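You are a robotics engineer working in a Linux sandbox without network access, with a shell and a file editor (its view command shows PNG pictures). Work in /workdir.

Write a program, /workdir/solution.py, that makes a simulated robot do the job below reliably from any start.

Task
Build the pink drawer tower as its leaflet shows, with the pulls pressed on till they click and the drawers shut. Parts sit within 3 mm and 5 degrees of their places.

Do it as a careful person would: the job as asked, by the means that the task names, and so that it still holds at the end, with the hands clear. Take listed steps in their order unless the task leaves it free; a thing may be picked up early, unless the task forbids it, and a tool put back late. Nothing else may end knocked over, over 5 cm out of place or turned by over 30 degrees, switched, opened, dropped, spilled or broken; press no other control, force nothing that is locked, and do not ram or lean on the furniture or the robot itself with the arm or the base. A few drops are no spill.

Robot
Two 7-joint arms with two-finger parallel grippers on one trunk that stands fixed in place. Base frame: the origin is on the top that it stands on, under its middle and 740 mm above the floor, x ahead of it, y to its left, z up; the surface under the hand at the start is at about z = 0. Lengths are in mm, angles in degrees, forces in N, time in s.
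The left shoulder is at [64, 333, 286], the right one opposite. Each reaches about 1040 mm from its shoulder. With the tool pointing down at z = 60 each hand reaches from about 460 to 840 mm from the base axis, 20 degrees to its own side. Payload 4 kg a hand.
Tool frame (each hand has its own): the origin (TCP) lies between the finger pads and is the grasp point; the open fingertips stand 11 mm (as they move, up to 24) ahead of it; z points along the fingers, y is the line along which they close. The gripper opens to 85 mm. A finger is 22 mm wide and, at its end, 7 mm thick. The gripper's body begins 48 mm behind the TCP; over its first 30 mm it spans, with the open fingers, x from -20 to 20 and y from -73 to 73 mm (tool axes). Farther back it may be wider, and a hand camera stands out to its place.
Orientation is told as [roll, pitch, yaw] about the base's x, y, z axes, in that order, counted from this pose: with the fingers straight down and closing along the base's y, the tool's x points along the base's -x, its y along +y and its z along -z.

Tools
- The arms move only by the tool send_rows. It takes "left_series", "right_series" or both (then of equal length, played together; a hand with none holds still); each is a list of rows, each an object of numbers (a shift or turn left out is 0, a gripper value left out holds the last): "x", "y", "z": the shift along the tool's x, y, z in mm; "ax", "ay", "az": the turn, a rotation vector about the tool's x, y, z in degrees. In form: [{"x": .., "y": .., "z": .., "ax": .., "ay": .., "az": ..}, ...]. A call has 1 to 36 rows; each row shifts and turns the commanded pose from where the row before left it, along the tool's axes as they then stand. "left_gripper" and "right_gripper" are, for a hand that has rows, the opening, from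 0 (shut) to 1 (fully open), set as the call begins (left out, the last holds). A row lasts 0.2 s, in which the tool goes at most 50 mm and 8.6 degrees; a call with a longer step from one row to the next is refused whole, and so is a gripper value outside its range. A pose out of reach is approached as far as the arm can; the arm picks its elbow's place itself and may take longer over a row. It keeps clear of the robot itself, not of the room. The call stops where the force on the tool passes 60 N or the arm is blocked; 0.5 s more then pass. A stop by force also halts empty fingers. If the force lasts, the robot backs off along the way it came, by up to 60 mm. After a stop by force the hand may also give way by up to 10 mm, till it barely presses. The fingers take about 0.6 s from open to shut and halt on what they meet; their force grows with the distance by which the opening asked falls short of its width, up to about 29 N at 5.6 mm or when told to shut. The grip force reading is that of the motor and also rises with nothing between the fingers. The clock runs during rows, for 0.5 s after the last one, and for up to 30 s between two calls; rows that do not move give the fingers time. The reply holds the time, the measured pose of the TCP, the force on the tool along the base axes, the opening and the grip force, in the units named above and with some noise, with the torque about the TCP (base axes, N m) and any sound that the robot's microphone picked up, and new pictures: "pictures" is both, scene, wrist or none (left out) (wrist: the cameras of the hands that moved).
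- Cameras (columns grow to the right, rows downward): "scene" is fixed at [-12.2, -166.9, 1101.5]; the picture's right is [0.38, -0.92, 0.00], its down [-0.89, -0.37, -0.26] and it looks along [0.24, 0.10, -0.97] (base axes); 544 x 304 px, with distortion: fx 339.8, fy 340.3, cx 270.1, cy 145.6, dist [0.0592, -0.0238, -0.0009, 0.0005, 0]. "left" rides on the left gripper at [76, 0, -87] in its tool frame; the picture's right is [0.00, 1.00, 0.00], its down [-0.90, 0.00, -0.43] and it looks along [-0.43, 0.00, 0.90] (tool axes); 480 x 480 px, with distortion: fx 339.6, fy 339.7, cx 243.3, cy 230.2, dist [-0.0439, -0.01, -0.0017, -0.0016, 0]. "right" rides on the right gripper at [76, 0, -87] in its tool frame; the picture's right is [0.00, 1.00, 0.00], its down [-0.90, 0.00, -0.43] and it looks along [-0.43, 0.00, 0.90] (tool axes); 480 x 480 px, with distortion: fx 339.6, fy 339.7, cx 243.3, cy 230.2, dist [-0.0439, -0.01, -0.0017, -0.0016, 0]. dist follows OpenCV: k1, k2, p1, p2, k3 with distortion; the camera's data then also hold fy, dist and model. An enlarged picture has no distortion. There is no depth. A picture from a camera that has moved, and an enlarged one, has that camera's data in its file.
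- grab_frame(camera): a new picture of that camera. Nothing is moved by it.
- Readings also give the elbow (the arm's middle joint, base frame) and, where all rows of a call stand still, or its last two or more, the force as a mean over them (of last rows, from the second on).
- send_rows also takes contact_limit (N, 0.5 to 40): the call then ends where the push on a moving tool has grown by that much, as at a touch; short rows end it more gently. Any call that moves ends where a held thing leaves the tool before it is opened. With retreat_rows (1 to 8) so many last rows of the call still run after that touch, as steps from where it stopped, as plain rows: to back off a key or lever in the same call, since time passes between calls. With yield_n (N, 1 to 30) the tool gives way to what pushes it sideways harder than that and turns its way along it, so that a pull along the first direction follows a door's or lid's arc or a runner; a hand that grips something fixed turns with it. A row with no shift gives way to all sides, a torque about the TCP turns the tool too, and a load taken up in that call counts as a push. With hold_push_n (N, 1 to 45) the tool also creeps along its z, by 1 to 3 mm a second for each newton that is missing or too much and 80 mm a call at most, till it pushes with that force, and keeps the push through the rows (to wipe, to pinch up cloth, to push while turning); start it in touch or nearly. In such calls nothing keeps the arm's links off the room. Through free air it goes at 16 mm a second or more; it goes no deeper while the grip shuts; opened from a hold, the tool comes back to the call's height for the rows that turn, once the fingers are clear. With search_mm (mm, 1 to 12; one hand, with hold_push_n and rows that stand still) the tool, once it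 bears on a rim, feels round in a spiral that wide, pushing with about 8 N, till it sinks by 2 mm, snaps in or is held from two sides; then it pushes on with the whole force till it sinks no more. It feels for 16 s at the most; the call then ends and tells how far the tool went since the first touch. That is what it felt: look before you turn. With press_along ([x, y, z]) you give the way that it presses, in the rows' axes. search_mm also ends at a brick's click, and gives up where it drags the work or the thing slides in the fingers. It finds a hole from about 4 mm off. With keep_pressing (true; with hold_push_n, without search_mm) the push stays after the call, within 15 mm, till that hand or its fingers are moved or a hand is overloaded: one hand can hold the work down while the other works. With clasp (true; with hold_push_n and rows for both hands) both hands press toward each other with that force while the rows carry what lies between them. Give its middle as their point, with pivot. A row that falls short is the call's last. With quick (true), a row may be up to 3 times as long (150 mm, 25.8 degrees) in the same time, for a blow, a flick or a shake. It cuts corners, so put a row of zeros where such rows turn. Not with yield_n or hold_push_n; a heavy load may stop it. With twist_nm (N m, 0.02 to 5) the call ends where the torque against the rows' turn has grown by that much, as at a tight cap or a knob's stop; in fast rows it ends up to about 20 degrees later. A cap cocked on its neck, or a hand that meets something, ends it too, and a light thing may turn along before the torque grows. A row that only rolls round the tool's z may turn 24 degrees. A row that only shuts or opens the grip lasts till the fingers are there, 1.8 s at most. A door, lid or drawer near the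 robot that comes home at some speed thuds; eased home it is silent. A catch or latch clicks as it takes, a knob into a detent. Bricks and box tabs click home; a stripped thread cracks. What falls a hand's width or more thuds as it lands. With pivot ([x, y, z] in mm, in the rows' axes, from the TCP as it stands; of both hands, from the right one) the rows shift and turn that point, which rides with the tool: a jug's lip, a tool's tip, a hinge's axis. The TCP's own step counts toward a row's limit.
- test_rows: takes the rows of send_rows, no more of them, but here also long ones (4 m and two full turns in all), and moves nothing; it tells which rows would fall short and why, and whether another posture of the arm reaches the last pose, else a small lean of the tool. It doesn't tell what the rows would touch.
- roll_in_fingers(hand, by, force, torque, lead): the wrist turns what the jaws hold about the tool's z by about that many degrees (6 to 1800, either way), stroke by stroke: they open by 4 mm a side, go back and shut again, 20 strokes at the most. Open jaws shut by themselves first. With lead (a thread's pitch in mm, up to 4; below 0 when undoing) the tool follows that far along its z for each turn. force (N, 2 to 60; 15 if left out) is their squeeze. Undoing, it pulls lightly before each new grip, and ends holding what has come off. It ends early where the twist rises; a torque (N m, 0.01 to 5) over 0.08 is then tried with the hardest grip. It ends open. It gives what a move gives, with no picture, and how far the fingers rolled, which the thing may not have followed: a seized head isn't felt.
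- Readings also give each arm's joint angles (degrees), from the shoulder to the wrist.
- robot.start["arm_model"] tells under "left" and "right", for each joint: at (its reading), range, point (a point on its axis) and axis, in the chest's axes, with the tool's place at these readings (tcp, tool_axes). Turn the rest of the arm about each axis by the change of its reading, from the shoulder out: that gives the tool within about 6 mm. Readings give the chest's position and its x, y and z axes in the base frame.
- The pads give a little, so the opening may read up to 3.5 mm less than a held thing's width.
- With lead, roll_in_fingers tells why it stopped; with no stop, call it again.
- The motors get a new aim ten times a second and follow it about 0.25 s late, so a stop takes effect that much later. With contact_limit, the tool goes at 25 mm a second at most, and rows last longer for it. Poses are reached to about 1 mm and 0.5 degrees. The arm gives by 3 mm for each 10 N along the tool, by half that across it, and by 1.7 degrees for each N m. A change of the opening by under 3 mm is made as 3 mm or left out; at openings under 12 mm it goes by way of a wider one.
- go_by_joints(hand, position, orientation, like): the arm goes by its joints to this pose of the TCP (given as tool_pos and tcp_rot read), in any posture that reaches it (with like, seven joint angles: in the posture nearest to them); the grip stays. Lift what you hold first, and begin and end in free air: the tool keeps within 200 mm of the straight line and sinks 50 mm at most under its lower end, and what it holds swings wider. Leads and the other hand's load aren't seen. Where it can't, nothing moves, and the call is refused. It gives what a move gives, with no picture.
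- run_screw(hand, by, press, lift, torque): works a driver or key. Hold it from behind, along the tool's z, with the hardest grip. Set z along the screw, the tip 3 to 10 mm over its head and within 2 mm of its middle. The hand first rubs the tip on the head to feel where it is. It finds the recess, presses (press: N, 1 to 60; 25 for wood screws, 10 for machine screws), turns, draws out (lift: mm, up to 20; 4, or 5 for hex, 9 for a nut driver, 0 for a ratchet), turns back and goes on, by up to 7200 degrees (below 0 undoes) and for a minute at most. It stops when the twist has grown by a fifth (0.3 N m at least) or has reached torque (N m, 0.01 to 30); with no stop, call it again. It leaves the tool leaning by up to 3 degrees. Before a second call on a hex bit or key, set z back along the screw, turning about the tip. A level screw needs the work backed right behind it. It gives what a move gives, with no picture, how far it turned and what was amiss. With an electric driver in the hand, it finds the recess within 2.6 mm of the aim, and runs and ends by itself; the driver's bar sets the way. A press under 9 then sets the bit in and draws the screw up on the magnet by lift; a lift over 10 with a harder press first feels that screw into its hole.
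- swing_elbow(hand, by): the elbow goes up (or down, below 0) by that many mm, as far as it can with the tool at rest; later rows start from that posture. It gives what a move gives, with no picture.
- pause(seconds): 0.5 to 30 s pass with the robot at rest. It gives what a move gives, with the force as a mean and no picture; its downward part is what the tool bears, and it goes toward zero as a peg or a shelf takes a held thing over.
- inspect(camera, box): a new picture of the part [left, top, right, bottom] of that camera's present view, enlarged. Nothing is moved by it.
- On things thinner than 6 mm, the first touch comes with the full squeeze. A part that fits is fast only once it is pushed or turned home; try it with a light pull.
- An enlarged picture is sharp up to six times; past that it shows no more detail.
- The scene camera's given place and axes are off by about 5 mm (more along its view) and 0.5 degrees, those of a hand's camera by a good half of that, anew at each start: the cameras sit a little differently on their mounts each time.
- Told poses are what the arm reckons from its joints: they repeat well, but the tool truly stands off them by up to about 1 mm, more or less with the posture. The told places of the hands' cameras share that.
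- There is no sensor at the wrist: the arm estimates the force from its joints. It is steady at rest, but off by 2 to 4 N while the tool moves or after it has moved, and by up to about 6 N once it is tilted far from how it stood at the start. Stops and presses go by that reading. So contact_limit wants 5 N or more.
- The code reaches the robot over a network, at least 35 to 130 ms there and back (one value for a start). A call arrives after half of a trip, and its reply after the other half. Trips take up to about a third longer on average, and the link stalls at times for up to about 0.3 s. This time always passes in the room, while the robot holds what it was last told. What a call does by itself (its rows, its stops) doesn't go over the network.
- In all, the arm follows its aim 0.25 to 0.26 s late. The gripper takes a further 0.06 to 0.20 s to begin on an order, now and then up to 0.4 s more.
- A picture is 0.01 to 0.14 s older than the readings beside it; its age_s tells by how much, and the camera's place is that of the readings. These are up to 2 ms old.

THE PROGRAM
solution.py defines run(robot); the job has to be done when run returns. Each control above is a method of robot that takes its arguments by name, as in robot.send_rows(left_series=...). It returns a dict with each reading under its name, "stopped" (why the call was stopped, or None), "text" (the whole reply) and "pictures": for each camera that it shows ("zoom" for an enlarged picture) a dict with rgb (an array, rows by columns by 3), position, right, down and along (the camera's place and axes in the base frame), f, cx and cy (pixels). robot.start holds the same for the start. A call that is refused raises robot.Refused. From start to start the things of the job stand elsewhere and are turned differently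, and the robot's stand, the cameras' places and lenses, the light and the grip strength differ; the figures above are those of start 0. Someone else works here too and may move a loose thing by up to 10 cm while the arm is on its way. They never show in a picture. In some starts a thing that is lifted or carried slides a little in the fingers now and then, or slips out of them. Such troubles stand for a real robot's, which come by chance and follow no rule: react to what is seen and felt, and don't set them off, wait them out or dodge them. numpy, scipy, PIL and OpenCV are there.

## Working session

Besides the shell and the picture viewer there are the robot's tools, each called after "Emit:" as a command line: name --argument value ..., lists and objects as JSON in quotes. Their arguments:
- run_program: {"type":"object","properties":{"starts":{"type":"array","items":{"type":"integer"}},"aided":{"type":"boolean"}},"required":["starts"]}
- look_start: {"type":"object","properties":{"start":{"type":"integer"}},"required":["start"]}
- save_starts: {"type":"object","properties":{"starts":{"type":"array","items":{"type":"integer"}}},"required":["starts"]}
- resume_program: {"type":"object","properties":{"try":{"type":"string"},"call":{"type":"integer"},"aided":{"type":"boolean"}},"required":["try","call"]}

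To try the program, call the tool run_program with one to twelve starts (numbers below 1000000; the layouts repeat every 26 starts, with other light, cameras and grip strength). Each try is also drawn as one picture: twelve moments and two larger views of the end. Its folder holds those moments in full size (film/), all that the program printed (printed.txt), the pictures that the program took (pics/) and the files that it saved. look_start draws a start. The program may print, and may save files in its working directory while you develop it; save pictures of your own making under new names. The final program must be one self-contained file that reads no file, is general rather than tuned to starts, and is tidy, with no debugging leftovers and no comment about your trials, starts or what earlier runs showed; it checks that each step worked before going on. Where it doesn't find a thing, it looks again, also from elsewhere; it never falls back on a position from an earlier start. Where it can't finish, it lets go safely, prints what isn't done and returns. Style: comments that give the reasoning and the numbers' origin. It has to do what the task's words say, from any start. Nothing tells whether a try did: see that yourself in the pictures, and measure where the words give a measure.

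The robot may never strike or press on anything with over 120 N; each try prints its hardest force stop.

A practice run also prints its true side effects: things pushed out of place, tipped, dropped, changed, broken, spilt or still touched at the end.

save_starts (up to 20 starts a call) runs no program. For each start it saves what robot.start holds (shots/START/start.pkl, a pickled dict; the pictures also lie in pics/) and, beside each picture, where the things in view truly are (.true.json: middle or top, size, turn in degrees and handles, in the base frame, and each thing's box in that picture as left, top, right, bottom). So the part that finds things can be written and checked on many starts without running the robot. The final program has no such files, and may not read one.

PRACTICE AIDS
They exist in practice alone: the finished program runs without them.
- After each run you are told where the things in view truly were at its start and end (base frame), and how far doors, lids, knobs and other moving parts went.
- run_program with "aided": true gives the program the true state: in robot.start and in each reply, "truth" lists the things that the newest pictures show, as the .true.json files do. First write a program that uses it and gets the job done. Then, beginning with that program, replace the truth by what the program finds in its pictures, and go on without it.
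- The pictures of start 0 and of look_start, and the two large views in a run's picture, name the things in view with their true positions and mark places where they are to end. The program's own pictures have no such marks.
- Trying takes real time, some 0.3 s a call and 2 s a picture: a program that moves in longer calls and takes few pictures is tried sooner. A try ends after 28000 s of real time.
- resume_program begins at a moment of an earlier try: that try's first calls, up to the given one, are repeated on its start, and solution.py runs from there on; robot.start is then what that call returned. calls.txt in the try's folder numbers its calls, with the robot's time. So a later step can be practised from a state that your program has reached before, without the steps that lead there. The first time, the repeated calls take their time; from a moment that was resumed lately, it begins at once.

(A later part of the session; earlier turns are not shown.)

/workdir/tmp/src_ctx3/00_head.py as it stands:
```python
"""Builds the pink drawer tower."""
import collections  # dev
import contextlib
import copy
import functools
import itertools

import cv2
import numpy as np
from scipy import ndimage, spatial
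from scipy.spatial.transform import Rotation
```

```bash
cd /workdir && cat src/00_head.py src/10_frames.py src/20_shapes.py
```

```text
"""Builds the pink drawer tower."""
import collections  # dev
import contextlib
import copy
import dataclasses
import functools
import itertools

import cv2
import numpy as np
from scipy import ndimage, spatial
from scipy.spatial.transform import Rotation


# ------------------------------------------------------------------ frames
# Poses are 4 x 4 matrices in the base frame; lengths in mm, angles in degrees.

X, Y, Z = np.eye(3)
DOWN = np.diag([-1.0, 1.0, -1.0, 1.0])  # the tool at roll = pitch = yaw = 0


def shift(x=0.0, y=0.0, z=0.0):
    T = np.eye(4)
    T[:3, 3] = x, y, z
    return T


def turn(axis, degrees=1.0):
    T = np.eye(4)
    T[:3, :3] = Rotation.from_rotvec(np.asarray(axis, float) * degrees, degrees=True).as_matrix()
    return T


def flat(x, y, z=0.0, yaw=0.0):
    """The pose of something that stands level."""
    return shift(x, y, z) @ turn(Z, yaw)


def inv(T):
    out = np.eye(4)
    out[:3, :3] = T[:3, :3].T
    out[:3, 3] = -T[:3, :3].T @ T[:3, 3]
    return out


def apply(T, points):
    return np.asarray(points, float) @ T[:3, :3].T + T[:3, 3]


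def rotvec(T):
    return Rotation.from_matrix(T[:3, :3]).as_rotvec(degrees=True)


def nudge(six):
    """A small motion from a shift and a rotation vector."""
    return shift(*six[:3]) @ turn(six[3:])


def six_of(T):
    return np.r_[T[:3, 3], rotvec(T)]


def tidy(T):
    """The same pose without the rounding errors of a long product."""
    return nudge(six_of(T))


def yaw_of(T):
    return np.degrees(np.arctan2(T[1, 0] - T[0, 1], T[0, 0] + T[1, 1]))


def tilt_of(T):
    return np.degrees(np.arccos(np.clip(T[2, 2], -1, 1)))


def wrap(degrees, period=360.0):
    return (degrees + period / 2) % period - period / 2


def norm(v):
    return np.sqrt(dot(v, v))


def unit(v):
    v = np.asarray(v, float)
    return v / np.maximum(norm(v), 1e-9)[..., None]


def dot(a, b):
    return np.einsum('...k,...k->...', a, b)


def skin(boxes, spacing):
    """Points on the faces of boxes."""
    out = []
    for low, high in boxes:
        ticks = [np.linspace(a, b, int(np.ceil((b - a) / spacing)) + 1) for a, b in zip(low, high)]
        grid = np.stack(np.meshgrid(*ticks), -1).reshape(-1, 3)
        out.append(grid[((grid == low) | (grid == high)).any(1)])
    return np.vstack(out)


def box_distance(points, boxes):
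    """From each point to the nearest of the boxes; below zero inside."""
    out = abs(points[:, None] - boxes.mean(1)) - (boxes[:, 1] - boxes[:, 0]) / 2
    return (norm(np.maximum(out, 0)) + np.minimum(out.max(-1), 0)).min(1)


def corners(boxes):
    """The eight corners of each box."""
    return np.where(np.array(list(itertools.product((0, 1), repeat=3)), bool), boxes[:, 1:], boxes[:, :1])

# ------------------------------------------------------------------ the kit
# Each part has its origin under its middle, x across the tower and y towards its back.
# The sizes were measured on enlarged pictures of the parts.

PEG_X, PEG_Y = 45.0, 50.0
D = dict(base_t=9.0, plate_r=4.0, peg_r=3.0, base_peg=7.0, stop_w=35.8, stop_y=53.0, shelf_t=8.0, win_x=24.5, win_y0=-36.5, win_y1=32.5,
         hole_r=3.3, wall_h=34.0, tray_x=32.7, tray_y0=-44.0, tray_y1=-12.0, well_y=22.0, well_r=22.1, top_floor=5.0,
         dr_x=38.0, dr_y=54.0, dr_r=3.6, dr_t=2.8, lug_x=9.0, lug_y=-65.0, lug_z0=0.0, lug_z1=14.0, lug_hole=-60.0, lug_r=2.6,
         bevel=0.5, dr_bevel=0.85, wall_bevel=0.5,
         pull_x=13.0, pull_back=5.5, pull_front=-15.5, pull_h=10.5, pull_r=8.1, stem_r=2.5, stem=8.5, pull_bevel=0.75,
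         cup_r=21.0, cup_h=48.0, cup_t=2.5)


def circle(x, y, r, n=24):
    a = np.arange(n) * 2 * np.pi / n
    return np.c_[x + r * np.cos(a), y + r * np.sin(a)]


def oblong(x0, x1, y0, y1, radii=(0, 0, 0, 0)):
    """Counter-clockwise outline from the corner (x1, y1) on, each corner with its own radius."""
    out = []
    for k, ((sx, sy), r) in enumerate(zip(((1, 1), (-1, 1), (-1, -1), (1, -1)), np.broadcast_to(radii, 4))):
        a = np.radians(90 * k + np.linspace(0, 90, 7 if r else 1))
        out.append(np.c_[(x1 if sx > 0 else x0) - sx * r + r * np.cos(a), (y1 if sy > 0 else y0) - sy * r + r * np.sin(a)])
    return np.vstack(out)


class Shape:
    """A part as points on its edges, which are looked for in pictures, and as boxes,
    which hide edges and which the gripper has to clear."""

    def __init__(self, colour, spacing=2.5):
        self.colour, self.spacing = colour, spacing
        self.boxes, self.core = np.zeros((0, 2, 3)), None  # the core is the middle of its main body
        self.edges = np.zeros((0, 15))  # point, tangent, the two faces' normals, bevel, smooth, length

    def bounds(self):
        return np.array([self.boxes[:, 0].min(0), self.boxes[:, 1].max(0)])

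    def hull(self):
        """The outermost points in 150 directions; their mean is the point that shows in the middle of every outline."""
        directions = unit(np.random.default_rng(0).normal(size=(75, 3)))
        return self.edges[(self.edges[:, :3] @ np.r_[directions, -directions].T).argmax(0), :3]

    @property
    def middle(self):
        return self.bounds.mean(0)

    @property
    def radius(self):
        return norm(self.bounds[1] - self.bounds[0]) / 2

    def box(self, x0, x1, y0, y1, z0, z1):
        self.boxes = np.r_[self.boxes, [np.sort([[x0, y0, z0], [x1, y1, z1]], axis=0)]]

    def edge(self, a, b, n1, n2, bevel=0.0, smooth=False):
        a, b = np.asarray(a, float), np.asarray(b, float)
        n = max(1, int(round(norm(b - a) / self.spacing)))
        points = a + (np.arange(n)[:, None] + 0.5) / n * (b - a)
        rest = np.r_[unit(b - a), unit(n1), unit(n2), bevel, smooth, norm(b - a) / n]
        self.edges = np.r_[self.edges, np.c_[points, np.tile(rest, (n, 1))]]

    @staticmethod
    def _sides(outline, hollow):
        ends = np.roll(outline, -1, axis=0)
        normals = unit(np.c_[ends[:, 1] - outline[:, 1], outline[:, 0] - ends[:, 0], np.zeros(len(ends))])
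        return ends, -normals if hollow else normals

    def rim(self, outline, z, bevel=0.0, hollow=False, slopes=(90, 0)):
        """A level edge between two faces whose normals rise by `slopes` degrees."""
        ends, normals = self._sides(outline, hollow)
        for a, b, n in zip(outline, ends, normals):
            n1, n2 = (n * np.cos(s) + Z * np.sin(s) for s in np.radians(slopes))
            self.edge((*a, z), (*b, z), n1, n2, bevel)

    def flanks(self, outline, z0, z1, bevel=0.0):
        """Upright edges; those of a round flank show only as its outline."""
        _, normals = self._sides(outline, False)
        for a, n1, n2 in zip(outline, np.roll(normals, 1, axis=0), normals):
            smooth = n1 @ n2 > 0.7
            self.edge((*a, z0), (*a, z1), n1, n2, 0.0 if smooth else bevel, smooth)

    def prism(self, outline, z0, z1, bevel=0.0, foot=True):
        if not len(self.edges):
            self.core = np.r_[(outline.min(0) + outline.max(0)) / 2, (z0 + z1) / 2]
        self.rim(outline, z1, bevel)
        self.flanks(outline, z0, z1, bevel)
        if foot:
            self.rim(outline, z0, bevel, slopes=(-90, 0))

    def slab(self, x0, x1, y0, y1, z0, z1, r):
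        """Boxes that fill an oblong with round corners."""
        self.box(x0 + r, x1 - r, y0, y1, z0, z1)
        self.box(x0, x1, y0 + r, y1 - r, z0, z1)

    def peg(self, x, y, z0, z1):
        r = D['peg_r']
        self.rim(circle(x, y, r - 1, 10), z1, slopes=(90, 45))
        self.rim(circle(x, y, r, 12), z1 - 1.5, slopes=(45, 0))
        self.flanks(circle(x, y, r, 24), z0, z1 - 1.5)
        self.box(x - 0.8 * r, x + 0.8 * r, y - 0.8 * r, y + 0.8 * r, z0, z1 - 0.5)

    def hole(self, x, y, z, r):
        self.rim(circle(x, y, r, 14), z - 1, hollow=True, slopes=(45, 0))
        self.rim(circle(x, y, r + 1, 14), z, hollow=True, slopes=(90, 45))

    def stop(self, z):
        w, y = D['stop_w'], D['stop_y']
        self.prism(oblong(-w, w, y, 56), z, z + 9, 0.3, foot=False)
        self.box(-w, w, y, 56, z, z + 9)


CORNERS = [(sx * PEG_X, sy * PEG_Y) for sx in (-1, 1) for sy in (-1, 1)]


def make_base():
    s, t = Shape('pink'), D['base_t']
    s.prism(oblong(-51, 51, -56, 56, D['plate_r']), 0, t, D['bevel'])
    s.slab(-51, 51, -56, 56, 0, t, 3)
    s.stop(t)
    for x, y in CORNERS:
        s.peg(x, y, t, t + D['base_peg'])
    return s


def make_shelf():
    s, t, wx, y0, y1 = Shape('pink'), D['shelf_t'], D['win_x'], D['win_y0'], D['win_y1']
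    s.prism(oblong(-51, 51, -56, 56, D['plate_r']), 0, t, D['bevel'])
    s.rim(oblong(-wx, wx, y0, y1), t, hollow=True)
    s.rim(oblong(-wx, wx, y0, y1), 0, hollow=True, slopes=(-90, 0))
    for k in (-1, 1):
        s.box(k * wx, k * 51, -53, 53, 0, t)
    s.box(-48, 48, -56, y0, 0, t)
    s.box(-48, 48, y1, 56, 0, t)
    s.stop(t)
    for x, y in CORNERS:
        s.hole(x, y, t, D['hole_r'])
    return s


def make_top():
    s = Shape('pink')
    tx, y0, y1 = D['tray_x'], D['tray_y0'], D['tray_y1']
    s.prism(oblong(-51, 51, -56, 56, D['plate_r']), 0, 16, D['bevel'])
    s.rim(oblong(-tx, tx, y0, y1), 16, hollow=True)
    s.rim(circle(0, D['well_y'], D['well_r'], 48), 16, hollow=True)
    s.slab(-51, 51, -56, 56, 0, D['top_floor'], 3)
    s.box(-48, 48, -56, y0, 0, 16)
    s.box(-48, 48, y1, D['well_y'] - D['well_r'], 0, 16)
    s.box(-48, 48, D['well_y'] + D['well_r'], 56, 0, 16)
    for k in (-1, 1):
        s.box(k * tx, k * 51, -53, 53, 0, 16)
        s.box(k * D['well_r'], k * tx, y1, 53, 0, 16)
    for x, y in CORNERS:
        s.hole(x, y, 16, D['hole_r'])
    return s


def make_wall():
    s, h = Shape('pink'), D['wall_h']
    s.prism(oblong(-6, 6, -56, 56), 0, h, D['wall_bevel'])
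    s.box(-6, 6, -56, 56, 0, h)
    for k in (-1, 1):
        s.peg(0, k * PEG_Y, h, 49)
        s.edge((-6, k * 44, h), (6, k * 44, h), Z, Z + 0.1 * Y)
    return s


def make_drawer():
    s = Shape('white')
    x, y, t = D['dr_x'], D['dr_y'], D['dr_t']
    s.prism(oblong(-x, x, -y, y, D['dr_r']), 0, 30, D['dr_bevel'])
    s.rim(oblong(t - x, x - t, t - y, y - t, D['dr_r'] - t), 30, 0.3, hollow=True)
    s.slab(-x, x, -y, y, 0, 4, 2)
    for k in (-1, 1):
        s.box(k * x, k * (x - t), 2 - y, y - 2, 0, 30)
        s.box(2 - x, x - 2, k * y, k * (y - t), 0, 30)
    s.prism(oblong(-D['lug_x'], D['lug_x'], D['lug_y'], 1 - y), D['lug_z0'], D['lug_z1'], 0.5)
    s.box(-D['lug_x'], D['lug_x'], D['lug_y'], -y, D['lug_z0'], D['lug_z1'])
    s.hole(0, D['lug_hole'], D['lug_z1'], D['lug_r'])
    return s


def make_divider():
    s = Shape('yellow')
    s.prism(oblong(-34.5, 34.5, -1.3, 1.3), 0.7, 25, 0.2)
    s.box(-34.5, 34.5, -1.3, 1.3, 0, 25)
    return s


def make_pull():
    """The origin is where the stem leaves the underside."""
    s, x, r = Shape('teal', 1.0), D['pull_x'], D['pull_r']
    s.prism(oblong(-x, x, D['pull_front'], D['pull_back'], (0, 0, r, r)), 0, D['pull_h'], D['pull_bevel'])
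    s.box(-x, x, D['pull_front'] + r / 2, D['pull_back'], 0, D['pull_h'])
    s.box(r / 2 - x, x - r / 2, D['pull_front'] + 0.6, D['pull_back'], 0, D['pull_h'])
    s.flanks(circle(0, 0, D['stem_r']), 0.7 - D['stem'], 0)
    s.rim(circle(0, 0, D['stem_r'], 12), 0.5 - D['stem'], 0.5, slopes=(-90, 0))
    s.box(-1.7, 1.7, -1.7, 1.7, -D['stem'], 0)
    return s


def make_cup():
    s, r, h = Shape('teal'), D['cup_r'], D['cup_h']
    s.prism(circle(0, 0, r, 48), 0, h, 0.5)
    s.rim(circle(0, 0, r - D['cup_t'], 48), h, 0.5, hollow=True)
    for a in np.radians((20, 45, 70)):
        s.box(-r * np.cos(a), r * np.cos(a), -r * np.sin(a), r * np.sin(a), 0, h - 1)
    return s


def make_board():
    """The dividers' wooden board; the origin lies under the middle one of its three slots."""
    s = Shape('board')
    s.prism(oblong(-40, 100, -66, 66, 4), 0, 12, 0.5)
    s.box(-40, 100, -66, 66, 0, 12)
    return s


def make_rack():
    """The stretch of the wooden peg board on which one wall stands."""
    s = Shape('board')
    s.prism(oblong(-25, 25, -63, 63), 0, 8)
    s.box(-25, 25, -63, 63, 0, 8)
    for k in (-1, 1):
        s.peg(0, k * PEG_Y, 8, 15.5)
    return s


SHAPES = dict(board=make_board(), rack=make_rack(), base=make_base(), wall=make_wall(), drawer=make_drawer(), pull=make_pull(),
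              divider=make_divider(), shelf=make_shelf(), top=make_top(), cup=make_cup())
```

```bash
cd /workdir && cat src/30_vision.py
```

```text
# ------------------------------------------------------------------ pictures

COLOURS = ['pink', 'white', 'yellow', 'teal', 'board']
WOOD = np.array([0.18, -0.27], np.float32)  # the table's log(red / green) and log(blue / green) in neutral light


def ramp(value, low, high):
    return np.clip((value - low) / (high - low), 0, 1)


def disc(radius):
    return cv2.getStructuringElement(cv2.MORPH_ELLIPSE, (2 * int(round(radius)) + 1,) * 2)


def fill(image, points, value):
    cv2.fillConvexPoly(image, cv2.convexHull(np.int32(16 * points)), float(value), shift=4)


def sample(image, uv):
    """Bilinear values of an image at an array of (column, row) places."""
    flat_uv = np.ascontiguousarray(uv, np.float32).reshape(-1, 2)
    count = len(flat_uv)
    grid = np.resize(flat_uv, (count // 1024 + 1, 1024, 2))
    values = cv2.remap(image, grid, None, cv2.INTER_LINEAR, borderMode=cv2.BORDER_REPLICATE)
    return values.reshape(-1, *image.shape[2:])[:count].reshape(uv.shape[:-1] + image.shape[2:])


class Picture:
    """A picture with its camera; `blinds` are (pose, boxes) of the robot's parts that stand in the view."""

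    def __init__(self, data, mount=np.eye(4), blinds=()):
        self.told = np.eye(4)
        axes = np.c_[data['right'], data['down'], data['along']]
        self.told[:3, :3], self.told[:3, 3] = Rotation.from_matrix(axes).as_matrix(), data['position']
        self.mount, self.blinds = mount, list(blinds)
        self.f = np.array([data['f'], data.get('fy', data['f'])])
        self.centre = np.array([data['cx'], data['cy']])
        self.dist = np.asarray(data.get('dist', np.zeros(5)), float)
        self.rgb = np.asarray(data['rgb'])
        self.size = np.array(self.rgb.shape[1::-1])
        self._cache = {}

    @property
    def pose(self):
        return self.told @ self.mount

    def halved(self):
        """The picture at half the size and with half the grain."""
        small = copy.copy(self)
        small.rgb, small._cache = cv2.resize(self.rgb, None, fx=0.5, fy=0.5, interpolation=cv2.INTER_AREA), {}
        small.f, small.centre, small.size = self.f / 2, (self.centre - 0.5) / 2, np.array(small.rgb.shape[1::-1])
        return small

    def pixel(self, local):
        """Pixels of points given in the camera's own frame."""
        xy = local[..., :2] / np.maximum(local[..., 2:], 1e-3)
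        xy = np.clip(xy, -1.5, 1.5)  # the lens model folds back far outside the view
        x, y = xy[..., 0], xy[..., 1]
        k1, k2, p1, p2, k3 = self.dist
        r2 = x * x + y * y
        radial = 1 + r2 * (k1 + r2 * (k2 + r2 * k3))
        xy = np.stack([x * radial + 2 * p1 * x * y + p2 * (r2 + 2 * x * x),
                       y * radial + p1 * (r2 + 2 * y * y) + 2 * p2 * x * y], -1)
        return xy * self.f + self.centre

    def project(self, points):
        return self.pixel(apply(inv(self.pose), points))

    def within(self, uv, margin=0.0):
        return np.all((uv >= margin) & (uv <= self.size - 1 - margin), axis=-1)

    def ray(self, uv):
        K = np.array([[self.f[0], 0, self.centre[0]], [0, self.f[1], self.centre[1]], [0, 0, 1]])
        xy = cv2.undistortPoints(np.reshape(uv, (-1, 1, 2)).astype(float), K, self.dist).reshape(np.shape(uv))
        return unit(np.concatenate([xy, np.ones(xy.shape[:-1] + (1,))], -1) @ self.pose[:3, :3].T)

    def on_level(self, uv, z):
        ray, eye = self.ray(uv), self.pose[:3, 3]
        return eye + ray * ((z - eye[2]) / np.minimum(ray[..., 2:], -1e-3))

    def _kept(self, key, make):
        if key not in self._cache:
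            self._cache[key] = make()
        return self._cache[key]

    def logs(self):
        """Logarithms of the colours: shade and exposure then only add a constant."""
        return np.log(cv2.GaussianBlur(self.rgb.astype(np.float32), (0, 0), 0.8) + 6)

    def channels(self):
        """Brightness and two colour differences, in which edges are measured."""
        mix = np.array([[0.33, 0.33, 0.33], [0.5, -1.0, 0.5], [0.7, 0.0, -0.7]], np.float32)
        return self._kept('channels', lambda: self.logs() @ mix.T)

    def tints(self):
        """Redness and blueness, counted from the table's, which takes out the camera's colour cast."""
        def make():
            r, g, b = np.moveaxis(self.logs(), -1, 0)
            tints, wood = np.stack([r - g, b - g], -1), WOOD
            for reach in (0.16, 0.1):
                table = tints[::4, ::4][(norm(tints[::4, ::4] - wood) < reach) & (g[::4, ::4] > 3.3)]
                if len(table) > 500:
                    wood = np.median(table, axis=0)
            return np.moveaxis(tints - wood, -1, 0)
        return self._kept('tints', make)

    def colour(self, name):
        """How surely each pixel has a colour, from 0 to 1. Counted from the table, white lies at (-0.19, 0.26),
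        pink at (0.25, 0.3), or (0.3, 0) where the table lights it, teal beyond (-0.5, 0.2) and yellow beyond (0, -0.45)."""
        def make():
            red, blue = self.tints()
            if name == 'pink':
                return ramp(blue + 0.8 * red, 0.13, 0.25) * ramp(red, -0.12, -0.02)
            if name == 'teal':
                return ramp(red, -0.35, -0.55) * ramp(blue, -0.05, 0.08)
            if name == 'yellow':
                return cv2.dilate(ramp(blue, -0.17, -0.32) * ramp(red, 0.35, 0.22), disc(1))  # glare pales a divider's narrow top
            if name == 'white':
                return ramp(blue, 0.09, 0.18) * ramp(red, 0.0, -0.1) * ramp(red, -0.45, -0.3)
            if name == 'board':
                return ramp(blue, 0.09, 0.05) * ramp(abs(red), 0.2, 0.12)
            return ramp(abs(blue), 0.13, 0.07) * ramp(abs(red + 0.3 * blue), 0.08, 0.04)
        return self._kept(name, lambda: make().astype(np.float32))

    def open_view(self):
        """1 where no part of the robot stands in the view."""
        def make():
            mask, back = np.ones(self.rgb.shape[:2], np.uint8), inv(self.pose)
            for pose, boxes in self.blinds:
                for box in boxes:
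                    local = apply(back @ pose, skin([box], 40))
                    local = local[local[:, 2] > 0.3 * norm(local)]
                    if len(local) > 2:
                        cv2.fillConvexPoly(mask, cv2.convexHull(np.int32(self.pixel(local))), 0)
            return cv2.erode(mask, np.ones((13, 13), np.uint8), borderValue=1).astype(np.float32)
        return self._kept('open', make)

    def shows(self, points, margin=2.0):
        """The pixels of points, and which of them are in plain view."""
        local = apply(inv(self.pose), points)
        uv = self.pixel(local)
        return uv, self.within(uv, margin) & (local[..., 2] > 0) & (sample(self.open_view(), uv) > 0.5)

    def ground(self, level, corner, cells, cell):
        """The pixels of a level grid (rows along y), and a weight that is 1 for a view straight down and 0 for none.
        Only every fourth cell is worked out; those between follow smoothly."""
        coarse = -(-np.asarray(cells) // 4)
        ticks = [corner[k] + cell * (4 * np.arange(coarse[k]) + 1.5) for k in (0, 1)]
        grid = np.stack(np.meshgrid(*ticks, [level]), -1)[:, :, 0]
        local = apply(inv(self.pose), grid)
        steep = np.maximum(unit(self.pose[:3, 3] - grid)[..., 2], 0) ** 8 * (local[..., 2] > 0.5 * norm(local))
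        uv, steep = (cv2.resize(np.float32(a), None, fx=4, fy=4)[:cells[1], :cells[0]] for a in (self.pixel(local), steep))
        return uv, steep * cv2.remap(self.open_view(), uv, None, cv2.INTER_NEAREST)

    def edges(self):
        """How surely each pixel lies on an edge, from 0 to 1, and the direction across that edge."""
        def make():
            gx, gy = (cv2.Sobel(self.channels(), cv2.CV_32F, *d, scale=1 / 8) for d in ((1, 0), (0, 1)))
            xx, yy, xy = dot(gx, gx), dot(gy, gy), dot(gx, gy)
            size = np.sqrt(xx + yy)
            return size / (size + 0.03) * (size >= 0.7 * cv2.dilate(size, np.ones((3, 3), np.uint8))), 0.5 * np.arctan2(2 * xy, xx - yy)
        return self._kept('edges', make)

    def edge_maps(self, blur):
        """For 8 directions: how near each pixel is to an edge that runs across that direction."""
        def make():
            strength, across = self.edges()
            reach = cv2.getStructuringElement(cv2.MORPH_ELLIPSE, (2 * blur + 1,) * 2)
            return np.stack([cv2.GaussianBlur(cv2.dilate(strength * np.cos(across - a) ** 8, reach), (0, 0), 0.6 * blur)
                             for a in np.float32(np.arange(8) * np.pi / 8)])
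        return self._kept(('edges', blur), make)


def reconcile(pictures, colour, spot, reach):
    """The tool stands up to a millimetre off its reading, differently in each posture. Across the plane of two lines of sight
    that shows, for a patch of colour at the `spot` has to begin and end alike in both pictures; their cameras are moved till it does."""
    eyes = [picture.pose[:3, 3] - spot for picture in pictures]
    across, ticks, lags = unit(np.cross(*eyes)), np.arange(-reach, reach, 0.2), np.arange(-15, 16)
    grid = spot + ticks[:, None, None] * across + ticks[::4, None] * unit(eyes[0] - eyes[1])
    first, second = (ndimage.gaussian_filter1d(np.minimum(sample(p.colour(colour), p.project(grid)).sum(1), 4), 2, order=1) for p in pictures)
    lag = max(lags, key=lambda k: (0.3 + first @ np.roll(second, k)) * np.exp(-0.5 * (k / 15) ** 2))
    for picture, share in zip(pictures, (-0.1, 0.1)):
        picture.told = shift(*share * lag * across) @ picture.told


def hidden(points, eye, solids, grow=0.0):
    """Which points have one of the solids, (pose, boxes) each, between them and the eye."""
    out = np.zeros(len(points), bool)
    for pose, boxes in solids:
        back = inv(pose)
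        start = np.float32(apply(back, points).T[:, None])
        step = np.float32(apply(back, eye)[:, None, None]) - start + np.float32(1e-12)
        a, b = ((np.float32(side.T[..., None]) - start) / step for side in (boxes[:, 0] - grow, boxes[:, 1] + grow))
        enter, leave = np.minimum(a, b).max(0), np.maximum(a, b).min(0)
        out |= ((enter < leave) & (leave > 0) & (enter < 1)).any(0)
    return out


class Outline:
    """The edge points of a group of parts that one picture should show.
    `members` are (shape, pose within the group); `others` are solids that may hide them."""

    def __init__(self, members, pose, picture, others=()):
        self.picture = picture
        eye = picture.pose[:3, 3]
        own = [(pose @ place, shape.boxes) for shape, place in members]
        found = []
        for shape, place in members:
            e, T = shape.edges, pose @ place
            point, tangent, n1, n2 = apply(T, e[:, :3]), *(e[:, k:k + 3] @ T[:3, :3].T for k in (3, 6, 9))
            view = unit(eye - point)
            f1, f2 = dot(n1, view), dot(n2, view)
            contour = (f1 > 0) != (f2 > 0)
            # On a bevel the contour lies where the view grazes it, and a crease in its middle.
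            out = unit(np.where(contour[:, None], n1 * abs(f2)[:, None] + n2 * abs(f1)[:, None], n1 + n2))
            point = point + e[:, 12:13] * (out - (n1 + n2) / (1 + dot(n1, n2))[:, None])
            keep = contour | ((f1 > 0) & (e[:, 13] == 0))
            keep &= picture.within(picture.project(point), 3) & (abs(dot(tangent, view)) < 0.985)
            rows = np.c_[point, tangent, out, contour, e[:, 14] * norm(np.cross(tangent, view)),
                         np.full(len(e), COLOURS.index(shape.colour))]
            found.append(rows[keep])
        rows = np.vstack(found)
        rows = rows[~hidden(rows[:, :3] + 0.5 * rows[:, 6:9], eye, own, -0.1)]
        rows = rows[~hidden(rows[:, :3] + 0.8 * unit(eye - rows[:, :3]), eye, others, 0.2)]
        rows = rows[~hidden(rows[:, :3], eye, picture.blinds, 1.0)]
        world = rows[:, :3]
        self.points, self.contour, self.length = apply(inv(pose), world), rows[:, 9] > 0, rows[:, 10]
        self.colours = rows[:, 11].astype(int)
        self.uv = picture.project(world)
        along = unit(picture.project(world + 0.1 * rows[:, 3:6]) - self.uv)
        normal = np.c_[along[:, 1], -along[:, 0]]
        outward = dot(picture.project(world + 0.1 * rows[:, 6:9]) - self.uv, normal) >= 0
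        self.normal = np.where(outward[:, None], normal, -normal)
        self.scale = picture.f[0] / norm(world - eye)  # pixels to the mm
        # Edges that fall within two pixels of each other share one edge in the picture.
        gaps, reach = np.float32(self.uv[:, None] - self.uv), 2.5 * self.scale
        across, lengthwise = dot(gaps, np.float32(self.normal)), dot(gaps, np.float32(along))
        crowd = (np.exp(-0.125 * across ** 2) * np.maximum(1 - abs(lengthwise) / np.float32(reach), 0)).T @ self.length / 2.5
        self.weight = self.length * np.where(self.contour, 1.0, 0.6) / np.maximum(crowd, 1) ** 1.5
        # Errors of neighbouring points go together: 20 mm of edge count as one reading good to 0.15 mm or half a pixel.
        self.firmness = self.weight / 20 / (0.5 ** 2 + (0.15 * self.scale) ** 2)

    def colour_at(self, uv):
        """The colour map of each point's own part, at places shaped (..., points, 2)."""
        return sum((self.colours == k) * sample(self.picture.colour(COLOURS[k]), uv) for k in np.unique(self.colours))

    def flow(self, pose, axes):
        """Pixels that each point moves for each of the six small motions in the frame `axes`."""
        local = apply(inv(axes) @ pose, self.points)
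        steps = [0 * local] + [e + 0 * local for e in np.eye(3)] + [local @ np.radians(np.cross(e, np.eye(3))) for e in np.eye(3)]
        uv = self.picture.project(apply(axes, local + 0.01 * np.array(steps)))
        return np.moveaxis(uv[1:] - uv[0], 0, -1) / 0.01

    def gradient(self, pose, axes):
        """The same across each point's edge."""
        return np.einsum('nd,ndk->nk', self.normal, self.flow(pose, axes))

    def peaks(self, reach):
        """Offsets along each point's normal, and how much each looks like this edge."""
        steps = np.arange(-reach - 1, reach + 1.01, 0.5)
        uv = self.uv + steps[:, None, None] * self.normal
        side = np.c_[-self.normal[:, 1], self.normal[:, 0]]
        profile = sum(sample(self.picture.channels(), uv + k * side) for k in (-1.5, 0, 1.5)) / 3
        slope = norm(profile[2:] - profile[:-2])
        left, mid, right = slope[:-2], slope[1:-1], slope[2:]
        offset = steps[2:-2, None] + 0.25 * (left - right) / np.minimum(left - 2 * mid + right, -1e-6)
        uv = uv[2:-2]
        inner, outer = self.colour_at(uv - 2.5 * self.normal), self.colour_at(uv + 2.5 * self.normal)
        # A contour has the part's colour inside and counts more with another outside; a crease has it on both sides.
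        # Light from the neighbours tints a part, so the wrong colour only weakens an edge.
        fits = np.where(self.contour, inner * (1 - 0.35 * outer), np.sqrt(inner * outer))
        strength = mid ** 2 / (mid ** 2 + 0.02 ** 2) * (0.6 + 0.4 * mid / (mid + 0.1))  # the grain makes slopes of up to 0.02
        return offset, np.where((mid > left) & (mid >= right), strength * (1 + fits) / 2, 0.0), fits


def sweep(members, pose, pictures, others, axes, spans, count):
    """The best few poses on a grid: `spans` gives (reach, step) for some of the six motions in the frame `axes`."""
    ticks = [np.arange(-int(r / s), int(r / s) + 1) * s for r, s in spans.values()]
    grid = np.array(list(itertools.product(*ticks)))
    score = np.zeros(len(grid))
    for picture in pictures:
        o = Outline(members, pose, picture, others)
        if len(o.uv) < 8:
            continue
        flow = o.flow(pose, axes)[:, :, list(spans)]
        J = np.einsum('nd,ndk->nk', o.normal, flow) * [s for _, s in spans.values()]
        pixels_a_step, say = np.median(abs(J).sum(1)), leverage(J, o.firmness, 0.1 * np.eye(len(spans)))
        weight = 0.3 * o.weight + 0.7 * say / say.sum() * o.weight.sum()
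        maps = picture.edge_maps(int(np.clip(round(0.4 * pixels_a_step), 1, 4)))
        bins = np.round(np.arctan2(o.normal[:, 1], o.normal[:, 0]) / (np.pi / 8)).astype(int) % 8
        aside = np.float32((0.7 * o.scale + 1.5)[:, None] * o.normal)
        for part in np.array_split(np.arange(len(grid)), len(grid) // 300 + 1):
            uv = np.float32(o.uv.ravel() + grid[part] @ flow.reshape(-1, len(spans)).T).reshape(len(part), -1, 2)
            col, row = (np.clip(np.int32(uv[..., k] + 0.5), 0, picture.size[k] - 1) for k in (0, 1))
            inner, outer, edge = o.colour_at(uv - aside), o.colour_at(uv + aside), maps[bins, row, col]
            score[part] += (edge * (1 + inner) / 2 + 0.25 * o.contour * (inner - outer)) @ weight
    peaks = np.flatnonzero(score >= ndimage.maximum_filter(score.reshape([len(t) for t in ticks]), 3).ravel())
    steps = grid[peaks[np.argsort(-score[peaks])[:count]]] @ np.eye(6)[list(spans)]
    return [tidy(axes @ nudge(six) @ inv(axes) @ pose) for six in steps]


def pull_of_edges(o, width):
    """Each point's offset to its likeliest edge, the trust in it, and how well its colour fits."""
    offset, strength, colour = o.peaks(np.ceil(2.5 * width))
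    likely = strength * np.exp(-0.5 * (offset / width) ** 2)
    best = likely.argmax(0), np.arange(len(o.uv))
    return offset[best], likely[best], colour[best]


def leverage(J, weights, stiffness):
    """How much of a pose each edge point decides. The ends of a long thin part are short, but they alone fix it lengthwise."""
    return weights * dot(J @ np.linalg.inv(stiffness + J.T @ (J * weights[:, None])), J)


class Fit:
    """Moves a group of parts from the pose `start` till its edges lie on those of the pictures.
    `spread` is the doubt of `prior` in the six motions of the frame `axes`. Gives the pose, the length of edge
    that is `seen`, the share of it that was found (`match`), the `oddness` of the pose, and a `merit` by which to compare fits."""

    WIDTHS = (3.0, 3.0, 2.0, 2.0, 1.4, 1.0, 1.0, 1.0)

    def __init__(self, members, prior, pictures, spread, others, axes, start):
        to_axes, self.pose = inv(prior) @ axes, start
        stiffness = np.diag(1 / np.square(spread))
        self.seen = self.match = self.oddness = self.merit = 0.0
        self.plain = self.colour = self.doubt = 0.0  # dev
        for width in self.WIDTHS:
            here = self.pose @ to_axes
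            off, rows, self.pairs = six_of(inv(axes) @ here), [], []
            for o in (Outline(members, self.pose, picture, others) for picture in pictures):
                if len(o.uv):
                    offset, trust, colour = pull_of_edges(o, width)
                    rows.append((o.gradient(self.pose, here), offset, trust, colour, o.weight, o.firmness))
                    self.pairs.append((o, o.uv + offset[:, None] * o.normal, trust * o.firmness))
            if not rows:
                return
            J, offset, trust, colour, weight, firmness = map(np.concatenate, zip(*rows))
            pulls = J.T * trust * firmness
            self.pose = tidy(here @ nudge(np.linalg.solve(stiffness + pulls @ J, pulls @ offset - stiffness @ off)) @ inv(to_axes))
        self.seen, say = weight.sum(), leverage(J, 0.5 * firmness, stiffness)
        share = 0.3 * weight / self.seen + 0.7 * say / say.sum()
        self.match = trust @ share * ramp(colour @ weight / self.seen, 0.05, 0.4)
        self.oddness = off @ stiffness @ off
        self.merit = self.seen * (self.match - 0.25) - 2 * self.oddness
        self.plain, self.colour = trust @ weight / self.seen, colour @ weight / self.seen  # dev
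        self.doubt = np.sqrt(np.diag(np.linalg.inv(stiffness + pulls @ J)))  # dev


def best_fit(members, prior, pictures, spread, others, axes, spans, count=3):
    """The best of the fits from a sweep's `count` best poses and, if more than one is asked for, from the prior itself."""
    starts = sweep(members, prior, pictures, others, axes, spans, count) + [prior] * (count > 1)
    fit = max((Fit(members, prior, pictures, spread, others, axes, start) for start in starts), key=lambda f: f.merit)
    fit.args = (members, prior, pictures, spread, others, axes, spans)  # dev
    return fit


def fit_mount(fits):
    """The camera's true place on its mount, and the pose of a plate on the table, from fits of that plate to one picture each,
    with the hand turned different ways. The mount is off by about 4 mm and 0.3 degrees."""
    mount, pose = fits[0].pairs[0][0].picture.mount, fits[0].pose
    stiffness = np.diag(1 / np.square([4, 4, 4, 0.3, 0.3, 0.3, 50, 50, 0.3, 0.1, 0.1, 20]))
    for _ in range(4):
        H, g = stiffness.copy(), -stiffness @ np.r_[six_of(mount), six_of(inv(flat(*pose[:2, 3], 0, yaw_of(pose))) @ pose)]
        for o, targets, w in (pair for fit in fits for pair in fit.pairs):
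            o.picture.mount = mount
            J = np.c_[-o.gradient(pose, o.picture.pose), o.gradient(pose, pose)]
            miss = dot(targets - o.picture.project(apply(pose, o.points)), o.normal)
            H, g = H + J.T @ (J * w[:, None]), g + J.T @ (w * miss)
        step = np.linalg.solve(H, g)
        mount, pose = mount @ nudge(step[:6]), pose @ nudge(step[6:])
    return mount, pose
```

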